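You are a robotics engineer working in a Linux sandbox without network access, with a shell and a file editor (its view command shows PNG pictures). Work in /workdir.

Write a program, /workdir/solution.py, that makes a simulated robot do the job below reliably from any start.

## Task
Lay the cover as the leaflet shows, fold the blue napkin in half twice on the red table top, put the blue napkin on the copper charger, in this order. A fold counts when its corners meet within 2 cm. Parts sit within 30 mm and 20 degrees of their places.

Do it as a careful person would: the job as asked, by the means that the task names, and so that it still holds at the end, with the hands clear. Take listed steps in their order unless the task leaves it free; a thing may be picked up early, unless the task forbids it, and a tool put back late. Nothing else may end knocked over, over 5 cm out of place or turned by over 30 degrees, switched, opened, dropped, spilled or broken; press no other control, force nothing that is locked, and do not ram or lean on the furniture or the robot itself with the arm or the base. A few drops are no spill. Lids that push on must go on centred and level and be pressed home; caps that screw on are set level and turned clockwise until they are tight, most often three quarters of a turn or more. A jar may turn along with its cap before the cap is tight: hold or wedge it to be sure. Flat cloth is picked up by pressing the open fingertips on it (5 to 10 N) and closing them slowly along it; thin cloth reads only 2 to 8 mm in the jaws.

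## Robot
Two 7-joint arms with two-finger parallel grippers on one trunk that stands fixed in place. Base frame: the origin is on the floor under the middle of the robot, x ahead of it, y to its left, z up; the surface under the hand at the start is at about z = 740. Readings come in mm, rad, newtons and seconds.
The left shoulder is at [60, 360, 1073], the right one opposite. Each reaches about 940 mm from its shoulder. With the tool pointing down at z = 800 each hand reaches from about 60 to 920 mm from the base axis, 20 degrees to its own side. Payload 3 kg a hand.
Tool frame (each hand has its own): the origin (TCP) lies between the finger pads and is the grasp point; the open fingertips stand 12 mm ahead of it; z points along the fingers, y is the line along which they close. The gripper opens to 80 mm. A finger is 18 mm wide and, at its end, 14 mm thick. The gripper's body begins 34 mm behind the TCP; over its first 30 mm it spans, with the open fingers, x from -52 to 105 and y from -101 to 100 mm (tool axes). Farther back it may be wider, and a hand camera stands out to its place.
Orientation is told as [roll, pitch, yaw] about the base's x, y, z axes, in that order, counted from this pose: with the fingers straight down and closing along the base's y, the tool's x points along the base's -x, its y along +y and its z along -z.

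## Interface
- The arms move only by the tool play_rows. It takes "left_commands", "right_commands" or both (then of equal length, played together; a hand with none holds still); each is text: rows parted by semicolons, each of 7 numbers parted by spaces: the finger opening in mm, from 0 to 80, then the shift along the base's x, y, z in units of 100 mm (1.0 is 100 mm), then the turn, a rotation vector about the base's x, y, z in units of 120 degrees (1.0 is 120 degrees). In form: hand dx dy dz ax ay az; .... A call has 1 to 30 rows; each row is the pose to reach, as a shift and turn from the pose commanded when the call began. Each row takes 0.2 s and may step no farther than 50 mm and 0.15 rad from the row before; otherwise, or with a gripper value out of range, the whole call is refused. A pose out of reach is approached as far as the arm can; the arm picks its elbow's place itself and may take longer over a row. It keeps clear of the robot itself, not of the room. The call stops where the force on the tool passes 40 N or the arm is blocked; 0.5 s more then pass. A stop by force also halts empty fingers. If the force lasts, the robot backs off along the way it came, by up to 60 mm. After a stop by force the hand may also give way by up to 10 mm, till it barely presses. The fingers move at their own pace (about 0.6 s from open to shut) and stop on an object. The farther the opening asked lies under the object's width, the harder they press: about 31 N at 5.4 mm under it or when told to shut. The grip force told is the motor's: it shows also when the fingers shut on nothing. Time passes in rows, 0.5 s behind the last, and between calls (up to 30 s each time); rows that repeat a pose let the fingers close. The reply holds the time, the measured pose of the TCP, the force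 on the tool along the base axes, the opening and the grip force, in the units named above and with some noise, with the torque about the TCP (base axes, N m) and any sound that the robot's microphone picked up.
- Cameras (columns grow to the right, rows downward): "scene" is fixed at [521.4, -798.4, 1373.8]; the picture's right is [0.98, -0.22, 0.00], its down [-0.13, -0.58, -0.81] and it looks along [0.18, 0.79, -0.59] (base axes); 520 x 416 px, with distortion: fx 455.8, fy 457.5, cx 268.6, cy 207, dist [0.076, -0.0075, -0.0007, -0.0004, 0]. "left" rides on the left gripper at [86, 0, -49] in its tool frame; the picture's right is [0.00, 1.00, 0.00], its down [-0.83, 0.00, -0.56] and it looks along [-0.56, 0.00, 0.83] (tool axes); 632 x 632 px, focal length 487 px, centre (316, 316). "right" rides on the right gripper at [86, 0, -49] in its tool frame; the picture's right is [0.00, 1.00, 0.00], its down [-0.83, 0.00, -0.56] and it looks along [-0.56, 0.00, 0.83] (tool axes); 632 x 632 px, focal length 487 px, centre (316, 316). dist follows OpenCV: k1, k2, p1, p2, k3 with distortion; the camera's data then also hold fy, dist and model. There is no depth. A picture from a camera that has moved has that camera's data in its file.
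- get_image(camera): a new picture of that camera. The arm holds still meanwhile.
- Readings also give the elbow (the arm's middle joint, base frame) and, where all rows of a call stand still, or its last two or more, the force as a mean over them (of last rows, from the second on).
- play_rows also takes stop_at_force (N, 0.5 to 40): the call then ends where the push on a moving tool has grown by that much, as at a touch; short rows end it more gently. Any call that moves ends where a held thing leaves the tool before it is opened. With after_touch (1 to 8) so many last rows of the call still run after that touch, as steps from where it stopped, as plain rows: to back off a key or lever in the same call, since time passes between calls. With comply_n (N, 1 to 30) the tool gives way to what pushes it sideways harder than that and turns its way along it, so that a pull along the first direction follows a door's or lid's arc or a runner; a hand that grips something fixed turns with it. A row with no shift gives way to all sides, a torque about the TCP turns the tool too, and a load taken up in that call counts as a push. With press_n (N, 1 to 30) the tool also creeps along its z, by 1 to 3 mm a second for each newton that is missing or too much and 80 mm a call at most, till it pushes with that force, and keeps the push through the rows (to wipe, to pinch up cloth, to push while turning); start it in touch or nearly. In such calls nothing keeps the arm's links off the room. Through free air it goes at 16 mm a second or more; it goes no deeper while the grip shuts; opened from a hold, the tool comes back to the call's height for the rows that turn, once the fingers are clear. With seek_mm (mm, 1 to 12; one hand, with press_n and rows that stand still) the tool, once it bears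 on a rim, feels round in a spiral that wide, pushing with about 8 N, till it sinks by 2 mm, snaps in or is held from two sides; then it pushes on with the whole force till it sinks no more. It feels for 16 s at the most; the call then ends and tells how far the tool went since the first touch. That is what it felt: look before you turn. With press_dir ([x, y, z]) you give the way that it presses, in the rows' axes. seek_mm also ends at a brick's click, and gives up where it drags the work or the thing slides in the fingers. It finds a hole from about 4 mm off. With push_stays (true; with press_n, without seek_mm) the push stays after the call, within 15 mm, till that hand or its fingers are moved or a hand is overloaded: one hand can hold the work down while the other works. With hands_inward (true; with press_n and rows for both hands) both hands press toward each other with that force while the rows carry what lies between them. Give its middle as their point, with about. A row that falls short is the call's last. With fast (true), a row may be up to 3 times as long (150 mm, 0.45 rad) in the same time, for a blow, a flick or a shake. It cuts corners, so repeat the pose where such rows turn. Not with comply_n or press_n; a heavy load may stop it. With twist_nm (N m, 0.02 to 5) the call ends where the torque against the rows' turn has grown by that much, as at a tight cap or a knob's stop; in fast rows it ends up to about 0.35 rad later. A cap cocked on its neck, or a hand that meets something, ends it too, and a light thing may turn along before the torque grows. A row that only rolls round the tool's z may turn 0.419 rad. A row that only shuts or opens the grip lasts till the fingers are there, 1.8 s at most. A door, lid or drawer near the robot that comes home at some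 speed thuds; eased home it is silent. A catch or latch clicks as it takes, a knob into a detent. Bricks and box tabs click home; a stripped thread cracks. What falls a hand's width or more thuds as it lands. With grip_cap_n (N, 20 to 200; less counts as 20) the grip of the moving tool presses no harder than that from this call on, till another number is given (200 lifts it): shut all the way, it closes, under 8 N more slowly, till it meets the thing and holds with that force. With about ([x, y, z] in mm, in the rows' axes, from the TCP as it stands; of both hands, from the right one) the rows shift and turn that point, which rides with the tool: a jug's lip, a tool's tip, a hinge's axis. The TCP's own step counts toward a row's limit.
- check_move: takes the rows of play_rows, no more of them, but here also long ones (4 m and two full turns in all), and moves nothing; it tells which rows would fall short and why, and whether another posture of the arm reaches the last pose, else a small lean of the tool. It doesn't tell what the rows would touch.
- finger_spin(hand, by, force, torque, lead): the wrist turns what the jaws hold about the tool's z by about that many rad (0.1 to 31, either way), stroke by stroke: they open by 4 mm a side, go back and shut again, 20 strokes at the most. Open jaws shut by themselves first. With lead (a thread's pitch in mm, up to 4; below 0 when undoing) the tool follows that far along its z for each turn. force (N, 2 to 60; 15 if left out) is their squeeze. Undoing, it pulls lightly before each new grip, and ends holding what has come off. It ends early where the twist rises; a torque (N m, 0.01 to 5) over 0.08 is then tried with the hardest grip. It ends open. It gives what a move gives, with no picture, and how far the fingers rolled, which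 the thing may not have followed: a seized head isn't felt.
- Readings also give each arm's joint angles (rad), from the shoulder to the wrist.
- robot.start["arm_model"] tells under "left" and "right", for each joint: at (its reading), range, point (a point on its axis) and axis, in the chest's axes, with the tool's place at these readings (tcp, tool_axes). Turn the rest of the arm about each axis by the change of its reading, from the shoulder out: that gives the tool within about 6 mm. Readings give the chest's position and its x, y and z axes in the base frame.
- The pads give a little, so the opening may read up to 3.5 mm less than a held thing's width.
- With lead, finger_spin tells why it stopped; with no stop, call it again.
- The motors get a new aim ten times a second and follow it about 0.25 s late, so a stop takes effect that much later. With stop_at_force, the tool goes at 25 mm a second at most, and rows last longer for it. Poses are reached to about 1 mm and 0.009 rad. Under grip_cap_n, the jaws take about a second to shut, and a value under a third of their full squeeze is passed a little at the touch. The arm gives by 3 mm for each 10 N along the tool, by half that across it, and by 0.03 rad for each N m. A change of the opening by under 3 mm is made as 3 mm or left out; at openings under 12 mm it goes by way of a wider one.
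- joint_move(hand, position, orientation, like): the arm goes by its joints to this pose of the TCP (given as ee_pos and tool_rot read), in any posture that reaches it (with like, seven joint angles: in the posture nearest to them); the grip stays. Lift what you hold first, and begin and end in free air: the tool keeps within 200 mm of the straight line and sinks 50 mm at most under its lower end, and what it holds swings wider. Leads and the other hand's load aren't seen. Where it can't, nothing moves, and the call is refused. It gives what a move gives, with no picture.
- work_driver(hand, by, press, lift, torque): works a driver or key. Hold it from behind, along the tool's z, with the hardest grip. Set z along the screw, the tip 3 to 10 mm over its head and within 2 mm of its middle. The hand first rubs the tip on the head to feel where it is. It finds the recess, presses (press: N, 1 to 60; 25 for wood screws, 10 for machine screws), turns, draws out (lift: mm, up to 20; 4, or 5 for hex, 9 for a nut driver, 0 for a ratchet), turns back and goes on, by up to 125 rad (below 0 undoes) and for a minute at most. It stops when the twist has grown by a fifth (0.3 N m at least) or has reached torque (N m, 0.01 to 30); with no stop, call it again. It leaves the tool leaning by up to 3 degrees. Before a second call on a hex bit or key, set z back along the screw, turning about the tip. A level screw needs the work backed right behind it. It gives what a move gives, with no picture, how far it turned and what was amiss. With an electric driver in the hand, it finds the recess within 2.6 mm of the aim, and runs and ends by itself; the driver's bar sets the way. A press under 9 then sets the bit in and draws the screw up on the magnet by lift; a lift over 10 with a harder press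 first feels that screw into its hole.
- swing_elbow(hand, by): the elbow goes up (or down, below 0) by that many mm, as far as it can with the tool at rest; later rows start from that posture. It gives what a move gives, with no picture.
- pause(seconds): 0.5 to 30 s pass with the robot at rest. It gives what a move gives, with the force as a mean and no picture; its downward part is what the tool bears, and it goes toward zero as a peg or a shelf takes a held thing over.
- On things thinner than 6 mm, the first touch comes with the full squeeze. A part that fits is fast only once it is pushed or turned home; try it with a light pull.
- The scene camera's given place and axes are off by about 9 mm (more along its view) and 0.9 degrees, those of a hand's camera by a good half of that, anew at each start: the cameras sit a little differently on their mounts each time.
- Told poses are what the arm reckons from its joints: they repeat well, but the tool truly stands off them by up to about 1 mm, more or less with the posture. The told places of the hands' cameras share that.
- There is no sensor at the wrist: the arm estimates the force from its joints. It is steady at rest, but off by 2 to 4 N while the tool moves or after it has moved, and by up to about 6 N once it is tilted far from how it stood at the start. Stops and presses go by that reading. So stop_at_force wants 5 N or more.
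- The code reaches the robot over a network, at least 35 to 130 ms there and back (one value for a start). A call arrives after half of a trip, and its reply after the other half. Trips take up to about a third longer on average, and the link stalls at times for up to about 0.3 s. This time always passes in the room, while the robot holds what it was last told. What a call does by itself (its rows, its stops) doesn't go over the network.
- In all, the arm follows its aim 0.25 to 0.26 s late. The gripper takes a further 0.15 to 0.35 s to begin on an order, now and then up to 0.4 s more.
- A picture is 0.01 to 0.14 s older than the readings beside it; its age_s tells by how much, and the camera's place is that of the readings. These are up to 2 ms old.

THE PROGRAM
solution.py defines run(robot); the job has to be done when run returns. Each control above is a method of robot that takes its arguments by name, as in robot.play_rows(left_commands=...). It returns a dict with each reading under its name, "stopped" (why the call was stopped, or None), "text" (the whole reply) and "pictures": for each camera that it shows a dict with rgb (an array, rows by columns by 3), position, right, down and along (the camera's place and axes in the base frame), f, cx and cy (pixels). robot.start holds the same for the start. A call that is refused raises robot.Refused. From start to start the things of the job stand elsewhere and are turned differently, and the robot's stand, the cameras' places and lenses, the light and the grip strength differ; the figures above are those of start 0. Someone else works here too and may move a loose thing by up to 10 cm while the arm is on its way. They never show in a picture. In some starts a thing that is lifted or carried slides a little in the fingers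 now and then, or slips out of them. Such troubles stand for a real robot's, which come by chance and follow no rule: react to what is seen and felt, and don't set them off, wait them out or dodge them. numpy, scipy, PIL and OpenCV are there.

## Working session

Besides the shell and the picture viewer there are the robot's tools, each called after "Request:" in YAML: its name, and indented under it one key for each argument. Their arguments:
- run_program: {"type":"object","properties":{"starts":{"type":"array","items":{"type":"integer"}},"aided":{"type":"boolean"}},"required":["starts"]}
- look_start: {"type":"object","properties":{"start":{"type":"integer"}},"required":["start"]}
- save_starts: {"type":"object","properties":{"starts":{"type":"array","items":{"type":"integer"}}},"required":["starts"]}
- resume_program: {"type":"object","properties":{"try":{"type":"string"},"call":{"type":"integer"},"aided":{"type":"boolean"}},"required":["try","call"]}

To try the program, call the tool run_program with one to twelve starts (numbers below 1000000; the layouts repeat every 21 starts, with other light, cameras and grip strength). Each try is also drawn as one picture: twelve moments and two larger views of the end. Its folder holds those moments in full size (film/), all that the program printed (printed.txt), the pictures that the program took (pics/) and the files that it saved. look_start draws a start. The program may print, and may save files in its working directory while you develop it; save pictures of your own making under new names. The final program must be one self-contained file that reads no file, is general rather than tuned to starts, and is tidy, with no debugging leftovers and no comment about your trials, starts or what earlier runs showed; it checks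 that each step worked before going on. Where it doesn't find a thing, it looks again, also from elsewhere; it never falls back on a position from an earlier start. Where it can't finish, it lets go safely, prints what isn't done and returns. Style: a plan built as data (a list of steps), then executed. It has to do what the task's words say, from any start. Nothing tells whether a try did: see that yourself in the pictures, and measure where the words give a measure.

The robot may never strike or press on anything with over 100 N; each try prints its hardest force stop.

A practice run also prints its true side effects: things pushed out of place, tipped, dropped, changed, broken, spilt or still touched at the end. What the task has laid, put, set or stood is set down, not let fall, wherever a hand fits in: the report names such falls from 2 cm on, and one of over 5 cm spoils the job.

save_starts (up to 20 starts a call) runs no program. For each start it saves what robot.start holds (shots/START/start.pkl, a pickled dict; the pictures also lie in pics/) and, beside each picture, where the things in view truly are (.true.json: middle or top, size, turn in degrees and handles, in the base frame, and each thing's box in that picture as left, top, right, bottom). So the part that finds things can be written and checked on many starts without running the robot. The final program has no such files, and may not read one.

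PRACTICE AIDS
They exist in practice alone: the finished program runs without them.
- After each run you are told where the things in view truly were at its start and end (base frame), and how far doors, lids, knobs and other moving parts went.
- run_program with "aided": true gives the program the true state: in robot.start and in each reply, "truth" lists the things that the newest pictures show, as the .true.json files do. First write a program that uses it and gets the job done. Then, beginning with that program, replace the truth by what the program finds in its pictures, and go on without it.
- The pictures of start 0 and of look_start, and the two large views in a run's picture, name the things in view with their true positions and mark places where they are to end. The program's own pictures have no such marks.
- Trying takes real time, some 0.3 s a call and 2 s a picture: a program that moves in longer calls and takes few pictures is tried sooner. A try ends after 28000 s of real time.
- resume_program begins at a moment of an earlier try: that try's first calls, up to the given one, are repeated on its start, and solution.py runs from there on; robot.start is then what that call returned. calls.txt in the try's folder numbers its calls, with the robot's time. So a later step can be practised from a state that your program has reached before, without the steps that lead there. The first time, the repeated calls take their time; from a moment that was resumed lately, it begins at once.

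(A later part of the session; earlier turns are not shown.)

```bash
cd /workdir; cat dev/p4_table.py
```

```text
# ---------------------------------------------------------------- room on the table

MAP_LOW, MAP_HIGH, CELL = np.array([250.0, -900.0]), np.array([1300.0, 900.0]), 2.5
LEAFLET_HEIGHT, LEAFLET_LEAN = 275.0, 25.0
Grasp = namedtuple("Grasp", "cost pose opening")
Transfer = namedtuple("Transfer", "cost hand pick place goal")
Pull = namedtuple("Pull", "cost hand start end")
AWKWARD = 70.0      # the cost of a grasp that is better avoided


def dense(outline):
    return np.vstack([np.linspace(a, b, 1 + int(length(b - a) / 8), endpoint=False)
                      for a, b in zip(outline, np.roll(outline, -1, axis=0))])


@functools.lru_cache(maxsize=None)
def gripper_points(opening):
    """Points on the undersides of the fingers and of the hand, in the tool's frame."""
    def slab(xs, ys, z):
        return [(x, y, z) for x in xs for y in ys]

    fingers = []
    for z, thick in ((TIP, 14), (-4, 16), (-20, 23)):
        for side in (-1, 1):
            fingers += slab((-9, 0, 9), side * (opening / 2 + np.linspace(0, thick, 3)), z)
    body = slab(np.linspace(-32, 32, 5), np.linspace(-101, 101, 13), -34)
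    body += slab((-52,), np.linspace(-40, 40, 5), -38)
    body += slab(np.linspace(45, 105, 5), (-20, 0, 20), -34) + slab((105,), (-20, 0, 20), -70)
    body += slab((-52, 35), np.linspace(-101, 101, 7), -100)
    for z in (-160, -260):
        body += [(x, y, z) for x, y in circle((0, 0), 60, 12)]
    return np.array(fingers, float), np.array(body, float)


def cells_of(xy):
    cells = np.rint((np.asarray(xy)[..., :2] - MAP_LOW) / CELL).astype(int)
    return np.clip(cells, 0, ((MAP_HIGH - MAP_LOW) / CELL).astype(int) - 1)


def grown(mask, margin):
    return morph(mask, cv2.MORPH_DILATE, 2 * round(margin / CELL) + 1)


class Table:
    """What the pictures have shown of the table: bare top, leaflet, napkin, charger and parts."""

    def __init__(self):
        size = ((MAP_HIGH - MAP_LOW) / CELL).astype(int)
        self.points = MAP_LOW + CELL * np.moveaxis(np.indices(size), 0, 2)
        self.seen, self.bare, self.cloth = (np.zeros(size, bool) for _ in range(3))
        self.charger = None
        self.spots = {}
        self.ahead = 0.0
        self.edge = None

    def note(self, view):
        pixels = view.project(with_z(self.points, TABLE_Z)).astype(np.float32)
        near = np.linalg.norm(self.points - view.at[:2], axis=2) < 1.6 * (view.at[2] - TABLE_Z)
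        seen = view.clear(pixels) & near

        def drawn(mask):
            return cv2.remap(mask.astype(np.uint8), pixels, None, cv2.INTER_NEAREST) > 0

        bare = morph(drawn(~view.off_table()) & seen, cv2.MORPH_OPEN, 3)
        self.cloth |= morph(drawn(cloth_mask(view)) & seen & ~self.bare, cv2.MORPH_OPEN, 9)
        self.cloth &= ~bare
        self.bare |= bare
        self.seen |= seen

    def note_cloth(self, outline):
        self.cloth = self.footprint(self.base(outline))

    def find_edge(self, views):
        """The near edge of the top, from cameras that stand over the top and so see none of its side."""
        points = [np.zeros((0, 2))]
        for view in views:
            chart = Chart(view, TABLE_Z)
            bare = morph(chart.mask(~view.off_table()), cv2.MORPH_OPEN, 7)
            first, columns = bare.argmax(axis=0), np.arange(bare.shape[1])
            points.append(chart.points[first, columns][(first >= 8) & chart.seen[first - 8, columns]])
        ahead, left = (np.vstack(points) - self.charger - (1.5, 0.0)).T
        if (ahead < 0).sum() < 200:
            return False
        fit = optimize.least_squares(lambda e: ahead - e[0] - e[1] * left, [np.median(ahead[ahead < 0]), 0.0],
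                                     loss="cauchy", f_scale=1.5)
        self.edge, self.ahead = fit.x[0], -math.degrees(math.atan(fit.x[1]))
        return (np.abs(fit.fun) < 3).sum() > 200

    def move_charger(self, xy):
        self.edge, self.charger = self.edge and -self.local(xy)[0], xy

    def from_charger(self, ahead, left):
        return placed([ahead, left], Spot(self.charger, self.ahead))

    def base(self, points):
        """Base coordinates of points given as mm in from the near edge and mm left of the charger's middle."""
        return placed(np.asarray(points) + (self.edge, 0.0), Spot(self.charger, self.ahead))

    def local(self, xy):
        return placed(np.asarray(xy) - self.charger, Spot(0.0, -self.ahead)) - (self.edge, 0.0)

    def on_top(self, xy, inset):
        """Whether points lie that far inside the part of the top that was seen."""
        top = np.zeros(self.bare.shape, np.uint8)
        cv2.fillConvexPoly(top, cv2.convexHull(cv2.findNonZero(morph(self.bare, cv2.MORPH_OPEN, 9).view(np.uint8))), 1)
        return CELL * ndimage.distance_transform_edt(top)[tuple(np.moveaxis(cells_of(xy), -1, 0))] >= inset

    def footprint(self, outline):
        mask = np.zeros(self.bare.shape, np.uint8)
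        cv2.fillPoly(mask, [cells_of(outline)[:, ::-1].astype(np.int32)], 1)
        return mask > 0

    def fixtures(self, margin, cloth_height):
        """Heights above the top of the leaflet, the charger and the napkin."""
        behind = self.points[..., 0] > self.charger[0] + CHARGER_RADIUS + 40
        no_part = ~grown(self.with_parts(np.zeros(self.bare.shape), self.spots, 0) > 0, 5)
        leaflet = grown(morph(~self.bare & behind & no_part, cv2.MORPH_OPEN, 25), margin + 2)
        depth = CELL * np.cumsum(leaflet, axis=0)
        heights = np.minimum(depth / math.tan(math.radians(LEAFLET_LEAN)), LEAFLET_HEIGHT)
        return np.maximum.reduce([heights, self.charger_height(self.points, margin),
                                  cloth_height * grown(self.cloth & no_part, margin)])

    def charger_height(self, xy, margin=0.0):
        return np.interp(np.linalg.norm(xy - self.charger, axis=-1),
                         [100 - margin, 112 - margin, 135 - margin, CHARGER_RADIUS + margin], [5, 10, 15, 15], right=0)

    def with_parts(self, heights, spots, margin):
        for name, spot in spots.items():
            heights = np.maximum(heights, PARTS[name].height * grown(
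                self.footprint(placed(PARTS[name].outline, spot)), margin))
        return heights

    def heights(self, margin, without=(), cloth_height=60.0):
        others = {n: s for n, s in self.spots.items() if n not in without}
        return self.with_parts(self.fixtures(margin, cloth_height), others, margin)


def headroom(heights, points):
    """How far the lowest of these points stays above what stands under it."""
    return float((points[:, 2] - TABLE_Z - heights[tuple(cells_of(points).T)]).min())


def carried(points, p):
    return p[:3] + points @ tool_axes(p).T


def hand_fits(heights, p, opening):
    fingers, body = gripper_points(opening)
    return headroom(heights, carried(fingers, p)) > -1.0 and headroom(heights, carried(body, p)) > 2.5


def hand_points(opening):
    return np.vstack(gripper_points(opening))


def path_headroom(heights, points, poses):
    """The least headroom of points of the tool along a path through these poses."""
    steps = [np.linspace(a, b, 2 + int(max(length((b - a)[:3]) / 12, np.abs(b - a)[3:].max() / 5)))
             for a, b in zip(poses, poses[1:])]
    return min(headroom(heights, carried(points, p)) for p in np.vstack([poses[0], *steps]))


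class Planner:
    """Chooses how a part gets from where it is to its place."""

    MARGINS = ((12.0, 0.0), (7.0, 12.0), (3.0, 40.0))       # mm kept from other things, and its cost
    PITCHES = (0, -10, 10, -15, -20, 20, -25, -30, 30, 38, 45)
    # The hand's pitch as it takes a fallen part and as it stands it up. The part rocks upright by what is missing.
    TIPPINGS = {"glass": ((44, -40), (38, -40), (-20, 62), (-12, 66), (30, -42)),
                "tea light": ((45, -25), (-20, 50), (36, -25), (-12, 50))}

    def __init__(self, table):
        self.table = table
        self.fixtures = [table.fixtures(margin, cloth_height=35.0) for margin, _ in self.MARGINS]

    def maps(self, spots, name):
        others = {n: s for n, s in spots.items() if n != name}
        return [self.table.with_parts(fixed, others, margin) for fixed, (margin, _) in zip(self.fixtures, self.MARGINS)]

    def holds(self, name, picking):
        """Ways to hold a part: (seat, turn of the hand on it, roll, cost). The seat tells how it sits in the
        fingers: their pitch, their place along it, how far they stay back from its middle, and its turn."""
        symmetry = PARTS[name].symmetry
        for pitch in self.PITCHES:
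            if symmetry == 0:
                yield from (((pitch, 0, back, 0), turn, 0, abs(pitch) + 4 * back)
                            for turn in range(0, 360, 15) for back in ((0, 10) if pitch > 30 else (0,)))
                continue
            skews = (0, -15, 15, -28, 28) if picking else (0,)
            rolls = (0, -7, 7, -13, 13, -18, 18)[:1 if not picking else 3 if symmetry == 360 else 7]
            for along, back in ((0, 0), (-18, 0), (12, 0)) if symmetry == 360 else ((0, 0), (0, 16)):
                for turn in range(0, 360, 180 if symmetry == 360 else 90):
                    seat = (pitch, along, back, turn % symmetry)
                    cost = abs(pitch) + abs(along) + 4 * back
                    yield from ((seat, turn + skew, roll, cost + 2.5 * abs(roll) + 2 * abs(skew))
                                for skew in skews for roll in rolls)

    def grasps(self, name, spot, hand, maps, picking):
        """The cheapest feasible grasp for each way the part can sit in the fingers."""
        part, best, support = PARTS[name], {}, self.table.charger_height(spot.xy)
        if length(spot.xy - shoulder(hand)[:2]) > 910:
            return best
        rooms = [i for i, heights in enumerate(maps)
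                 if picking or headroom(heights, with_z(placed(dense(part.outline), spot), TABLE_Z)) >= 0]
        for seat, turn, roll, cost in sorted(self.holds(name, picking), key=lambda hold: hold[3]) if rooms else ():
            if seat in best and best[seat].cost < cost:
                continue
            p = unwound(hand, pose(placed([seat[1], 0], spot), part.grip_z + support, spot.yaw + turn, seat[0], roll))
            p[:3] -= seat[2] * tool_axes(p)[:, 2]
            if not reachable(hand, raised(p, 3.0)):
                continue
            cost += 0.6 * max(0.0, stretch(hand, p) - 685) + 0.06 * abs(wrist_twist(hand, p) - 20)
            skew = abs(wrap(turn, 90)) if part.symmetry else 0
            span = part.width + (45 if part.symmetry == 90 else 18) * math.sin(math.radians(skew))
            for room in rooms:
                for slack, dear in ((26, 0), (14, 8)) if picking and not roll else ((14, 0),):
                    opening = min(80.0, span + slack)
                    fingers = carried(gripper_points(opening)[0], p)
                    floor = self.table.charger_height(fingers[:, :2], self.MARGINS[room][0]) if support else 0.0
                    q = raised(p, max(0.0, (TABLE_Z + floor + 1.2 - fingers[:, 2]).max()))
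                    total = cost + dear + self.MARGINS[room][1]
                    if (seat not in best or total < best[seat].cost) and hand_fits(maps[room], q, opening):
                        best[seat] = Grasp(total, q, opening)
        return best

    def picks(self, name, spots):
        maps = self.maps(spots, name)
        return {hand: self.grasps(name, spots[name], hand, maps, True) for hand in HANDS}

    def direct(self, name, picks, goal, maps):
        """The cheapest single pick and place, or None."""
        options = []
        for hand in HANDS:
            places = self.grasps(name, goal, hand, maps, False) if picks[hand] else {}
            options += [Transfer(picks[hand][s].cost + places[s].cost + 40, hand, picks[hand][s], places[s], goal)
                        for s in places if s in picks[hand]]
        return min(options, key=lambda t: t.cost, default=None)

    def free_spots(self, name, maps, start, goal):
        """Roomy spots on the top, those least out of the way first."""
        grid = self.table.points[::8, ::8].reshape(-1, 2)
        grid = grid[self.table.on_top(grid, 55) & (grid[:, 0] < 880)]
        yaws = {0: (0,), 90: (start.yaw, goal.yaw), 360: goal.yaw + np.arange(-90, 61, 30)}
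        spots = [Spot(xy, yaw) for xy in grid for yaw in yaws[PARTS[name].symmetry]
                 if length(xy - start.xy) > 40 and length(xy - goal.xy) > 60]
        outline = dense(PARTS[name].outline)
        spots = [s for s in spots if headroom(maps[0], with_z(placed(outline, s), TABLE_Z)) >= 0]
        inside = self.table.on_top(np.array([placed(outline, s) for s in spots]), 30).all(axis=1)
        return sorted((s for s, ok in zip(spots, inside) if ok),
                      key=lambda s: length(s.xy - start.xy) + length(s.xy - goal.xy) + abs(s.xy[0] - 650))

    def by_way_of(self, name, spots, picks, goal, candidates, enough):
        """Pairs of transfers through the first few candidate spots that serve, the cheapest first."""
        maps, pairs = self.maps(spots, name), []
        for spot in candidates[:80]:
            first = self.direct(name, picks, spot, maps)
            second = first and self.direct(name, self.picks(name, {**spots, name: spot}), goal, maps)
            if second:
                pairs.append([first, second])
            if len(pairs) == enough:
                break
        return sorted(pairs, key=total_cost)

    def route(self, name, goal, spots):
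        """One transfer, or two by way of a spot that both grasps can serve; None if there is no way."""
        maps, picks = self.maps(spots, name), self.picks(name, spots)
        givers = [hand for hand in HANDS if picks[hand]]
        takers = [hand for hand in HANDS if self.grasps(name, goal, hand, maps, False)]
        awkward = cheapest(picks) > (AWKWARD if length(spots[name].xy - goal.xy) > 60 else 1000.0)
        pull = takers and awkward and PARTS[name].symmetry == 360 and self.pull(name, spots, maps)
        if pull or not givers or not takers:
            return pull or None
        single = self.direct(name, picks, goal, maps)
        options = [[single]] if single else []
        if single is None or single.cost > 120:
            between = [s for s in self.free_spots(name, maps, spots[name], goal)
                       if all(min(length(s.xy - shoulder(h)[:2]) for h in hands) < 785 for hands in (givers, takers))]
            options += self.by_way_of(name, spots, picks, goal, between, 6)
        return min(options, key=total_cost, default=None)

    def pull(self, name, spots, maps):
        """Cutlery that is hard to grasp where it lies is drawn nearer under the shut fingertips."""
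        spot, outline = spots[name], dense(PARTS[name].outline)
        hand = min(HANDS, key=lambda h: length(spot.xy - shoulder(h)[:2]))
        inward = bearing(shoulder(hand)[:2] - spot.xy)
        for distance, swing in itertools.product((75, 60, 45, 100, 30), (0, -25, 25, -50, 50)):
            way = distance * heading(inward + swing)
            line = [Spot(spot.xy + share * way, spot.yaw) for share in np.linspace(0.3, 1, 5)]
            if any(headroom(maps[2], with_z(placed(outline, s), TABLE_Z)) < 0 for s in line):
                continue
            for along, pitch, skew in itertools.product((-10, -40, 45, -65), (20, 30, 38), (0, -20, 20)):
                start = unwound(hand, pose(placed([along, 0], spot) - 3 * heading(inward), 0, inward + skew, pitch))
                start[:3] += (0, 0, TABLE_Z + 4) - tool_axes(start) @ (-9.0, 0.0, TIP)
                end = start + [*way, 0, 0, 0, 0]
                if all(reachable(hand, p) and hand_fits(maps[2], p, 0.0) for p in np.linspace(start, end, 5)):
                    cost = cheapest(self.picks(name, {**spots, name: line[-1]}))
                    if cost < cheapest(self.picks(name, spots)) - 25:
                        return [Pull(200.0, hand, start, end)]
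                    break
        return None

    def next_move(self, name, goals, later):
        """(part, transfer) that brings this part nearer its place. Other parts go aside first where they
        are in its way, those already laid last of all, and so do later ones that it would shut in."""
        spots = self.table.spots
        later = [n for n in later if n in spots]
        legs = self.route(name, goals[name], spots)
        if legs:
            for other in later:
                if not any(self.picks(other, {**spots, name: goals[name]}).values()):
                    transfer = self.set_aside(other, goals)
                    if transfer:
                        return other, transfer
            return name, legs[0]
        laid = [n for n in spots if n != name and n not in later]
        for away in [*zip(later), *itertools.combinations(later, 2), *zip(laid), *itertools.combinations(laid, 2)]:
            if self.route(name, goals[name], {n: s for n, s in spots.items() if n not in away}):
                for other in away:
                    transfer = self.set_aside(other, goals)
                    if transfer:
                        return other, transfer
        return None, None

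    def set_aside(self, name, goals):
        """A transfer to a spot clear of the other parts and of their places, or None."""
        spots = self.table.spots
        maps, picks = self.maps(spots, name), self.picks(name, spots)
        givers = [hand for hand in HANDS if picks[hand]]
        gap = 135 if PARTS[name].height > 45 else 60
        wanted = np.vstack([placed(dense(PARTS[n].outline), s)
                            for n, s in [*goals.items(), *spots.items()] if n != name])
        clear = [s for s in (self.free_spots(name, maps, spots[name], goals[name]) if givers else ())
                 if np.linalg.norm(wanted - s.xy, axis=1).min() > gap
                 and min(length(s.xy - shoulder(hand)[:2]) for hand in givers) < 790]
        transfers = (self.direct(name, picks, spot, maps) for spot in clear[:80])
        return min(itertools.islice(filter(None, transfers), 6), key=lambda t: t.cost, default=None)

    def rightings(self, name, fallen):
        """Transfers that take a fallen round part by its flanks and stand it on the nearest spot that has room.
        The hand tilts one way for the pick and the other way for the place, and points away from the shoulder."""
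        part, heights = PARTS[name], self.maps(self.table.spots, name)[2]
        floor = TABLE_Z + self.table.charger_height(fallen.xy + part.height / 2 * heading(fallen.yaw))
        grip = rings_of(name, fallen, floor, [(0.0, part.grip_z - TABLE_Z)])[0]
        opening, hands = part.width + 24, sorted(HANDS, key=lambda hand: length(grip[:2] - shoulder(hand)[:2]))
        spots = [xy for xy in self.table.points[::8, ::8].reshape(-1, 2) if length(xy - grip[:2]) < 200
                 and np.ptp(heights[tuple(cells_of(circle(xy, 45)).T)]) == 0 and heights[tuple(cells_of(xy))] <= 5]
        spots = sorted(np.array(spots)[self.table.on_top(spots, 70)], key=lambda xy: length(xy - grip[:2]))
        for (first, last), hand in itertools.product(self.TIPPINGS[name], hands):
            pick = unwound(hand, pose(grip[:2], grip[2] + 2, fallen.yaw + 180 * (last > 0), first))
            if not (reachable(hand, pick) and hand_fits(heights, pick, opening)):
                continue
            load = (rings_of(name, fallen, floor, ROUND[name]) - pick[:3]) @ tool_axes(pick)
            for xy, swing in itertools.product(spots, (0, -30, 30)):
                yaw = bearing(xy - shoulder(hand)[:2]) + 180 * (last > 0) + swing
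                place = unwound(hand, pose(xy, 0.0, yaw, last))
                place[2] = TABLE_Z + self.table.charger_height(xy) - carried(load, place)[:, 2].min()
                if reachable(hand, place) and hand_fits(heights, place, opening):
                    yield Transfer(0.0, hand, Grasp(0.0, pick, opening), Grasp(0.0, place, opening), Spot(xy, 0.0))
                    break


def cheapest(picks):
    return min((grasp.cost for grasps in picks.values() for grasp in grasps.values()), default=math.inf)


def total_cost(transfers):
    return sum(transfer.cost for transfer in transfers)
```

```bash
cd /workdir; cat dev/p5_cell.py dev/p6_cover.py
```

```text
# ---------------------------------------------------------------- looking and getting about

TRAVEL_Z = 880.0
REST = {hand: pose((430, 430 * SIDE[hand]), 1050) for hand in HANDS}
# Views of the charger: distance, yaw against the arm's direction, offset of the point looked at.
RIM_VIEWS = ((380, 35, 0), (470, 0, 0), (200, 0, 130), (380, -30, 0), (340, -70, 0), (220, -60, 130))
# Views along the table's edge: the hand, and how far left of the charger it stands.
EDGE_VIEWS = (("right", -130), ("left", 560))
# Points to look at, ahead of and left of the charger.
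OVERVIEW = ((110, 500), (110, 260), (130, 20), (130, -220))
SEARCH = [(ahead, left) for ahead in (220, 60, -100) for left in range(-360, 760, 180)]


class Workplace:
    """The arms, their cameras and what they have shown of the table."""

    def __init__(self, robot):
        self.arms, self.table = Arms(robot), Table()
        self.mounts = {hand: NO_MOUNT_ERROR for hand in HANDS}

    def view(self, hand):
        return View(self.arms.picture(hand), self.mounts[hand])

    def go(self, hand, *poses, **options):
        stopped = self.arms.move(hand, *poses, **options)
        if stopped:
            raise Trouble("the %s hand did not get there (%s)" % (hand, stopped))

    def way_to(self, hand, p):
        """Poses that take the empty hand to p over everything on the table."""
        here, p = self.arms.aim[hand], unwound(hand, p)
        ends = [at_height(q, max(q[2], TRAVEL_Z)) for q in (here, p)]
        if self.table.edge is not None:
            heights, points = self.table.heights(8.0), hand_points(80.0)
            if path_headroom(heights, points, drawn_in(hand, ends)) < 10:
                inside = [q - [max(0.0, q[0] - self.table.charger[0] - 30), 0, -40, 0, 0, 0] for q in ends]
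                ends = [ends[0], *inside, ends[1]]
        return drawn_in(hand, [here, *ends, p])[1:] or [p]

    def travel(self, hand, p, opening=80.0):
        """Takes the empty hand to p, by way of its rest if the arm finds no other."""
        self.rest(OTHER[hand])
        if self.arms.move(hand, *self.way_to(hand, p), opening=opening):
            self.rest(hand)
            self.go(hand, *self.way_to(hand, p), opening=opening)

    def rest(self, *hands):
        for hand in hands:
            stuck = not self.arms.arrived(hand, REST[hand], 10.0) and self.arms.move(hand, *self.way_to(hand, REST[hand]))
            if (stuck or self.arms.wound_up(hand)) and self.arms.aim[hand][2] > TRAVEL_Z - 5:
                self.arms.swing_to(hand, REST[hand])
            if not self.arms.arrived(hand, REST[hand], 10.0):
                raise Trouble("the %s hand did not get to its rest" % hand)

    def withdraw(self):
        """Both hands go to rest: first the one that is farther out, unless the other hems it in."""
        order = sorted(HANDS, key=lambda hand: -self.arms.aim[hand][0])
        with contextlib.suppress(Trouble):
            self.rest(*order)
        self.rest(*order[::-1])

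    def vantage(self, hand, target, distance, yaw, pitches):
        """A safe pose within reach from which the hand's camera looks at the target, or None."""
        heights = None if self.table.edge is None else self.table.heights(15.0)
        for pitch in pitches:
            p = unwound(hand, viewpoint(target, distance, yaw, pitch))
            room = math.inf if heights is None else headroom(heights, carried(hand_points(80.0), p))
            apart = SIDE[hand] * p[1] > -130 or length(p[:2] - REST[OTHER[hand]][:2]) > 330
            if stretch(hand, p) < ARM_REACH - 8 and reachable(hand, p) and apart and room > 20 and p[2] > TABLE_Z + 90:
                return p
        return None

    def look_at(self, xy, distance, hand=None, swing=0.0, pitches=(15, 0, -12, -22)):
        """A view of that point of the table, if possible by the hand named, or else by the nearer one."""
        for h in sorted(HANDS, key=lambda h: (h != hand, length(xy - shoulder(h)[:2]))):
            yaw = swing + 0.6 * bearing(xy - shoulder(h)[:2])
            p = self.vantage(h, with_z(xy, TABLE_Z), distance, yaw, pitches)
            if p is not None:
                self.travel(h, p)
                return self.view(h)
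        return None

    def take_stock(self, view):
        """Enters all that a view shows; returns the names of the parts found in it."""
        self.table.note(view)
        charger, found = find_charger(view), set()
        if charger and length(charger[0] - self.table.charger) > 10:
            self.table.move_charger(charger[0])
        for name in PARTS:
            spot = find_part(view, name)
            if spot is None and name == "glass":
                spot = fit_round([view], name, self.table, fallen=False)
            if spot is not None:
                self.table.spots[name] = spot
                found.add(name)
            elif name in self.table.spots and not still_there(view, name, self.table.spots[name]):
                del self.table.spots[name]
        return found

    def find_charger(self):
        searches = [lambda h=h: self.view(h) for h in HANDS[::-1]]
        searches += [lambda y=y: self.look_at(np.array([650.0, y]), 480) for y in (-150, 150, -400, 400)]
        for search in searches:
            view = search()
            found = view and find_charger(view)
            if found:
                return found[0]
        raise Trouble("the charger is not to be seen")

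    def review(self):
        """Looks at the charger and what stands round it; returns the names of the parts found."""
        view = self.look_at(self.table.from_charger(70, 0), 500, pitches=(15, 22, 0, -12))
        return self.take_stock(view) if view else set()

    def calibrate(self, hand, centre):
        """Finds how this hand's camera sits on its mount; returns the charger's middle and the views."""
        outward, views = bearing(centre - shoulder(hand)[:2]), []
        for distance, swing, offset in RIM_VIEWS:
            yaw = outward + SIDE[hand] * swing
            p = self.vantage(hand, with_z(centre - offset * heading(yaw), CHARGER_RIM_Z), distance, yaw,
                             (15, 0, -12, -22) if distance > 400 else (0, -12, -22))
            if p is not None:
                self.travel(hand, p)
                views.append(self.view(hand))
                found = None if offset else find_charger(views[-1])
                centre = found[0] if found else centre
        for _ in range(2):
            sightings = [(view, rim_pixels(view, centre)) for view in views]
            sightings = [(view, rim) for view, rim in sightings if len(rim) >= 25]
            if len(sightings) < 3:
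                raise Trouble("too few views of the charger's rim")
            mount, centre, misfit = fit_mount(sightings, centre)
            views = [view.remount(mount) for view in views]
        if misfit > 1.5:
            raise Trouble("the views of the charger's rim disagree")
        self.mounts[hand] = mount
        return centre, views

    def find_edge(self):
        views = []
        for hand, left in EDGE_VIEWS:
            self.travel(hand, pose(self.table.charger + (-130, left), 980, -90 * SIDE[hand]))
            views.append(self.view(hand))
            self.table.note(views[-1])
        if not self.table.find_edge(views):
            raise Trouble("the table's edge is not to be seen")

    def survey(self):
        centre, centres = self.find_charger(), []
        for hand in HANDS[::-1]:
            centre, views = self.calibrate(hand, centre)
            centres.append(centre)
            for view in views:
                self.table.note(view)
        self.table.charger = np.mean(centres, axis=0)
        for point in OVERVIEW:
            view = self.look_at(self.table.from_charger(*point), 480)
            if view:
                self.take_stock(view)
        self.find_edge()
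        for name in PARTS:
            if name not in self.table.spots:
                self.search(name, self.hint())

    def search(self, name, near):
        """Looks the table over for a part, beginning near that point."""
        points = sorted((self.table.from_charger(*point) for point in SEARCH), key=lambda xy: length(xy - near))
        for xy in [near] + points:
            view = self.look_at(xy, 380)
            if view and name in self.take_stock(view):
                return
        raise Trouble("the %s is not to be seen" % name)

    def hint(self):
        """The middle of a small patch of the top that is neither bare nor accounted for."""
        table = self.table
        odd = table.seen & ~table.bare & (table.heights(10.0) <= 0) & table.on_top(table.points, 20)
        patch = largest(morph(odd, cv2.MORPH_OPEN, 5))
        return table.points[patch].mean(axis=0) if patch.any() else table.charger


# ---------------------------------------------------------------- laying the cover

# The leaflet's steps in their order: each part's place ahead of and left of the charger's middle.
COVER = {"fork": (-20, 184), "spoon": (-20, -189), "glass": (149, -140),
         "favour box": (159, 129), "tea light": (194, 0)}
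PLACE_WITHIN, TURN_WITHIN = 11.0, 7.0
HOVER = 65.0
CARRY_LOW = 18.0
CARRY_STEP = 11.0       # mm a row for parts that would topple if they slipped out at speed
# Detours of a carried part: how far it is drawn toward the robot at the start, the middle and the end of its way.
DETOURS = ((0, 0, 0), (0, 40, 0), (0, -40, 0), (0, 90, 0), (0, -80, 0), (50, 0, 0), (-40, 0, 0), (70, 70, 70), (130, 130, 130))


def sag(name):
    """So much lower a part may come to hang as it slides in the fingers."""
    return PARTS[name].height - (PARTS[name].grip_z - TOUCH_Z)


class Cover:
    """Brings the loose parts to their places round the charger."""

    def __init__(self, place):
        self.place, self.arms, self.table = place, place.arms, place.table
        self.doubted = {}

    def goals(self):
        return {name: Spot(self.table.from_charger(*at), self.table.ahead) for name, at in COVER.items()}

    def in_place(self, name, slack=1.0):
        spot, goal, symmetry = self.table.spots[name], self.goals()[name], PARTS[name].symmetry
        turn = abs(wrap(spot.yaw - goal.yaw, symmetry)) if symmetry else 0.0
        return length(spot.xy - goal.xy) <= slack * PLACE_WITHIN and turn <= slack * TURN_WITHIN

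    def inspect(self, name, hand=None, near=None):
        """Looks closely at a part, and for it if it is not where it was."""
        near = self.table.spots[name].xy if near is None and name in self.table.spots else near
        if near is None:
            near = self.place.hint()
        for distance, swing in ((310, 0), (350, 50), (350, -50)):
            view = self.place.look_at(near, distance, hand, swing, pitches=(10, 0, 20, -12, -22))
            if view and name in self.place.take_stock(view):
                if length(self.table.spots[name].xy - near) < 40:
                    return
                near = self.table.spots[name].xy
        if not self.make_out(name, near):
            self.place.search(name, near)

    def make_out(self, name, near):
        """Looks from all sides at a part that may have been dropped, and stands it up if it has fallen over;
        returns whether it can now be taken. From a slant, the tea light looks the same standing or lying."""
        for _ in range(4):
            views = [view for swing in (0, 80, -80, 180) for view in [self.place.look_at(near, 380, swing=swing)] if view]
            upright = [self.table.spots[name].xy for view in views if name in self.place.take_stock(view)]
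            if any(length(a - b) < 6 for a, b in itertools.combinations(upright, 2)):
                return True
            self.table.spots.pop(name, None)
            fallen = fit_round(views, name, self.table, fallen=True) if name in ROUND else None
            if fallen is None:
                leaning = find_leaning(views, name, self.table)
                self.table.spots.update({name: leaning} if leaning else {})
                return leaning is not None
            transfer = next(Planner(self.table).rightings(name, fallen), None)
            if transfer is None:
                raise Trouble("the %s lies on its side where no hand can stand it up" % name)
            ends = [transfer.pick.pose, transfer.place.pose]
            room = path_headroom(self.table.heights(10.0), hand_points(80.0), ends)
            self.place.travel(transfer.hand, raised(ends[0], HOVER), transfer.pick.opening)
            self.carry(name, transfer, [raised(p, max(35.0, PARTS[name].height / 2 + 10 - room)) for p in ends])
            near = self.arms.aim[transfer.hand][:2]
        return False

    def lay(self, name):
        """Brings a part to its place, after any earlier one that has left its own."""
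        order = list(COVER)
        self.place.review()
        looked, moves = set(), 0
        for _ in range(40):
            for missing in [n for n in order if n not in self.table.spots]:
                self.inspect(missing)
            due = next((n for n in order[:order.index(name)] if not self.in_place(n, slack=2.0)), name)
            if due == name and self.in_place(name, slack=1.0 if moves < 5 else 2.0):
                return
            mover, transfer = Planner(self.table).next_move(due, self.goals(), order[order.index(due) + 1:])
            if mover is None:
                for other in order:
                    self.inspect(other)
                raise Trouble("no way to bring the %s to its place" % due)
            near = self.table.spots[mover].xy
            if (mover, transfer.hand) in looked:
                looked, moves = set(), moves + 1
                near = (self.pull if isinstance(transfer, Pull) else self.transfer)(mover, transfer)
            self.inspect(mover, transfer.hand, near)
            looked.add((mover, transfer.hand))
        raise Trouble("the %s does not stay in its place" % name)

    def check(self):
        """Looks at the laid cover, and lays again what has left its place."""
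        found = self.place.review()
        for name in COVER:
            if name not in found or not self.in_place(name, slack=1.5):
                self.inspect(name)
            if not self.in_place(name, slack=1.8):
                self.lay(name)

    def release(self):
        """Sets down whatever part is held, where it is."""
        for hand in HANDS:
            if self.arms.opening[hand] == 0 and self.arms.width(hand) > 2.0:
                self.set_down(hand, at_height(self.arms.aim[hand], TOUCH_Z))
                self.arms.grip(hand, min(80.0, self.arms.width(hand) + 14))
                self.arms.move(hand, raised(self.arms.aim[hand], HOVER), step=25.0)

    def has_moved(self, hand, name):
        """Whether the view from over a part fails to show it, unless a closer look has just refuted such a doubt."""
        spot, doubted = self.table.spots[name], self.doubted.pop(name, math.inf)
        if length(doubted - spot.xy) > 10 and not still_there(self.place.view(hand), name, spot):
            self.doubted[name] = spot.xy
        return name in self.doubted

    def pull(self, name, pull):
        """Draws cutlery nearer; returns where it is to be looked for afterwards."""
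        hand, start = pull.hand, self.table.spots[name]
        self.place.travel(hand, raised(pull.start, HOVER))
        if self.has_moved(hand, name):
            return start.xy
        self.arms.grip(hand, 0.0)
        self.arms.move(hand, raised(pull.start, 22.0), step=15.0, stop_at_force=7.0)
        self.arms.move(hand, raised(pull.start, -2.0), step=3.0, stop_at_force=5.0)
        if self.arms.measured(hand)[2] < pull.start[2] + PARTS[name].height:
            self.arms.move(hand, at_height(pull.end, self.arms.aim[hand][2]), step=5.0, press_n=4.0, press_dir=[0, 0, -1])
        self.arms.move(hand, raised(self.arms.aim[hand], HOVER), step=15.0)
        return start.xy + self.arms.aim[hand][:2] - pull.start[:2]

    def transfer(self, name, transfer):
        """One pick and place; returns where the part is to be looked for afterwards."""
        hand, start = transfer.hand, self.table.spots[name]
        way = self.carrying_way(name, transfer)
        self.place.travel(hand, raised(transfer.pick.pose, HOVER), transfer.pick.opening)
        if self.has_moved(hand, name):
            return start.xy
        placed_well, end = self.carry(name, transfer, way), self.arms.aim[hand][:2]
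        if not placed_well and name in ROUND and self.make_out(name, end):
            return self.table.spots[name].xy
        return end

    def carry(self, name, transfer, way):
        """Takes the part under the hand along that way and sets it down; returns whether all went well."""
        hand, went_well = transfer.hand, False
        try:
            self.pick(hand, name, transfer.pick.pose)
            self.place.go(hand, way[0], step=20.0)
            self.check_hold(hand, name)
            self.place.go(hand, *way[1:], step=CARRY_STEP if PARTS[name].height > 20 else 45.0)
            self.check_hold(hand, name)
            if self.set_down(hand, transfer.place.pose) > sag(name) + 3.0:
                self.place.go(hand, *way[::-1])
                raise Trouble("something is in the way at its place")
            self.table.spots[name], went_well = transfer.goal, True
        except Trouble as trouble:
            print("moving the %s: %s" % (name, trouble))
            if self.holds(hand, name):
                self.set_down(hand, at_height(self.arms.aim[hand], transfer.place.pose[2]))
        self.arms.grip(hand, min(80.0, max(transfer.place.opening, self.arms.width(hand))))
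        here = self.arms.aim[hand]
        self.arms.move(hand, at_height(here, max(here[2], PARTS[name].grip_z + HOVER)), step=25.0)
        return went_well

    def holds(self, hand, name):
        return self.arms.opening[hand] == 0 and self.arms.width(hand) > 0.4 * PARTS[name].width

    def check_hold(self, hand, name):
        if not self.holds(hand, name):
            raise Trouble("it is not in the fingers")

    def pick(self, hand, name, p):
        self.arms.move(hand, p, step=5.0, stop_at_force=7.0)
        if self.arms.measured(hand)[2] > p[2] + 3.0:
            raise Trouble("the fingers met something on the way down")
        self.arms.grip(hand, 0.0)
        self.check_hold(hand, name)

    def set_down(self, hand, p):
        """Lowers the held part till it stands; returns how far above p that is."""
        for force in (6.0, 9.0):
            self.arms.move(hand, raised(p, -2.0), step=5.0, stop_at_force=force)
            if self.arms.measured(hand)[2] < p[2] + 3.0:
                break
        return self.arms.measured(hand)[2] - p[2]

    def carrying_way(self, name, transfer):
        """A path that keeps the part as low as the things on its way allow, so that it could not fall far."""
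        hand, pick, place = transfer.hand, transfer.pick.pose, transfer.place.pose
        foot = with_z(placed(dense(PARTS[name].outline), self.table.spots[name]), TABLE_Z)
        load, gripper = (foot - pick[:3]) @ tool_axes(pick), hand_points(PARTS[name].width)
        under_hand = self.table.heights(8.0, without=(name,), cloth_height=50.0)
        under_load = self.table.heights(12.0, without=(name,), cloth_height=42.0 - sag(name))
        under_load += sag(name) * (under_load > 0)
        options = []
        for detour in DETOURS:
            bends = np.linspace(pick, place, 3) - np.outer(detour, (1, 0, 0, 0, 0, 0))
            if self.table.on_top(bends[np.flatnonzero(detour), :2], 50).all():
                line = drawn_in(hand, [pick, *bends, place], leg=20.0)
                lifts = [max(CARRY_LOW, 10 - headroom(under_hand, carried(gripper, p)),
                             4 - headroom(under_load, carried(load, p))) for p in line]
                lifts = ndimage.grey_closing(ndimage.maximum_filter1d(lifts, 3), 4, mode="nearest")
                options.append(((lifts ** 2).sum(), [raised(p, lift) for p, lift in zip(line, lifts)]))
        return min(options, key=lambda option: option[0])[1]
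```

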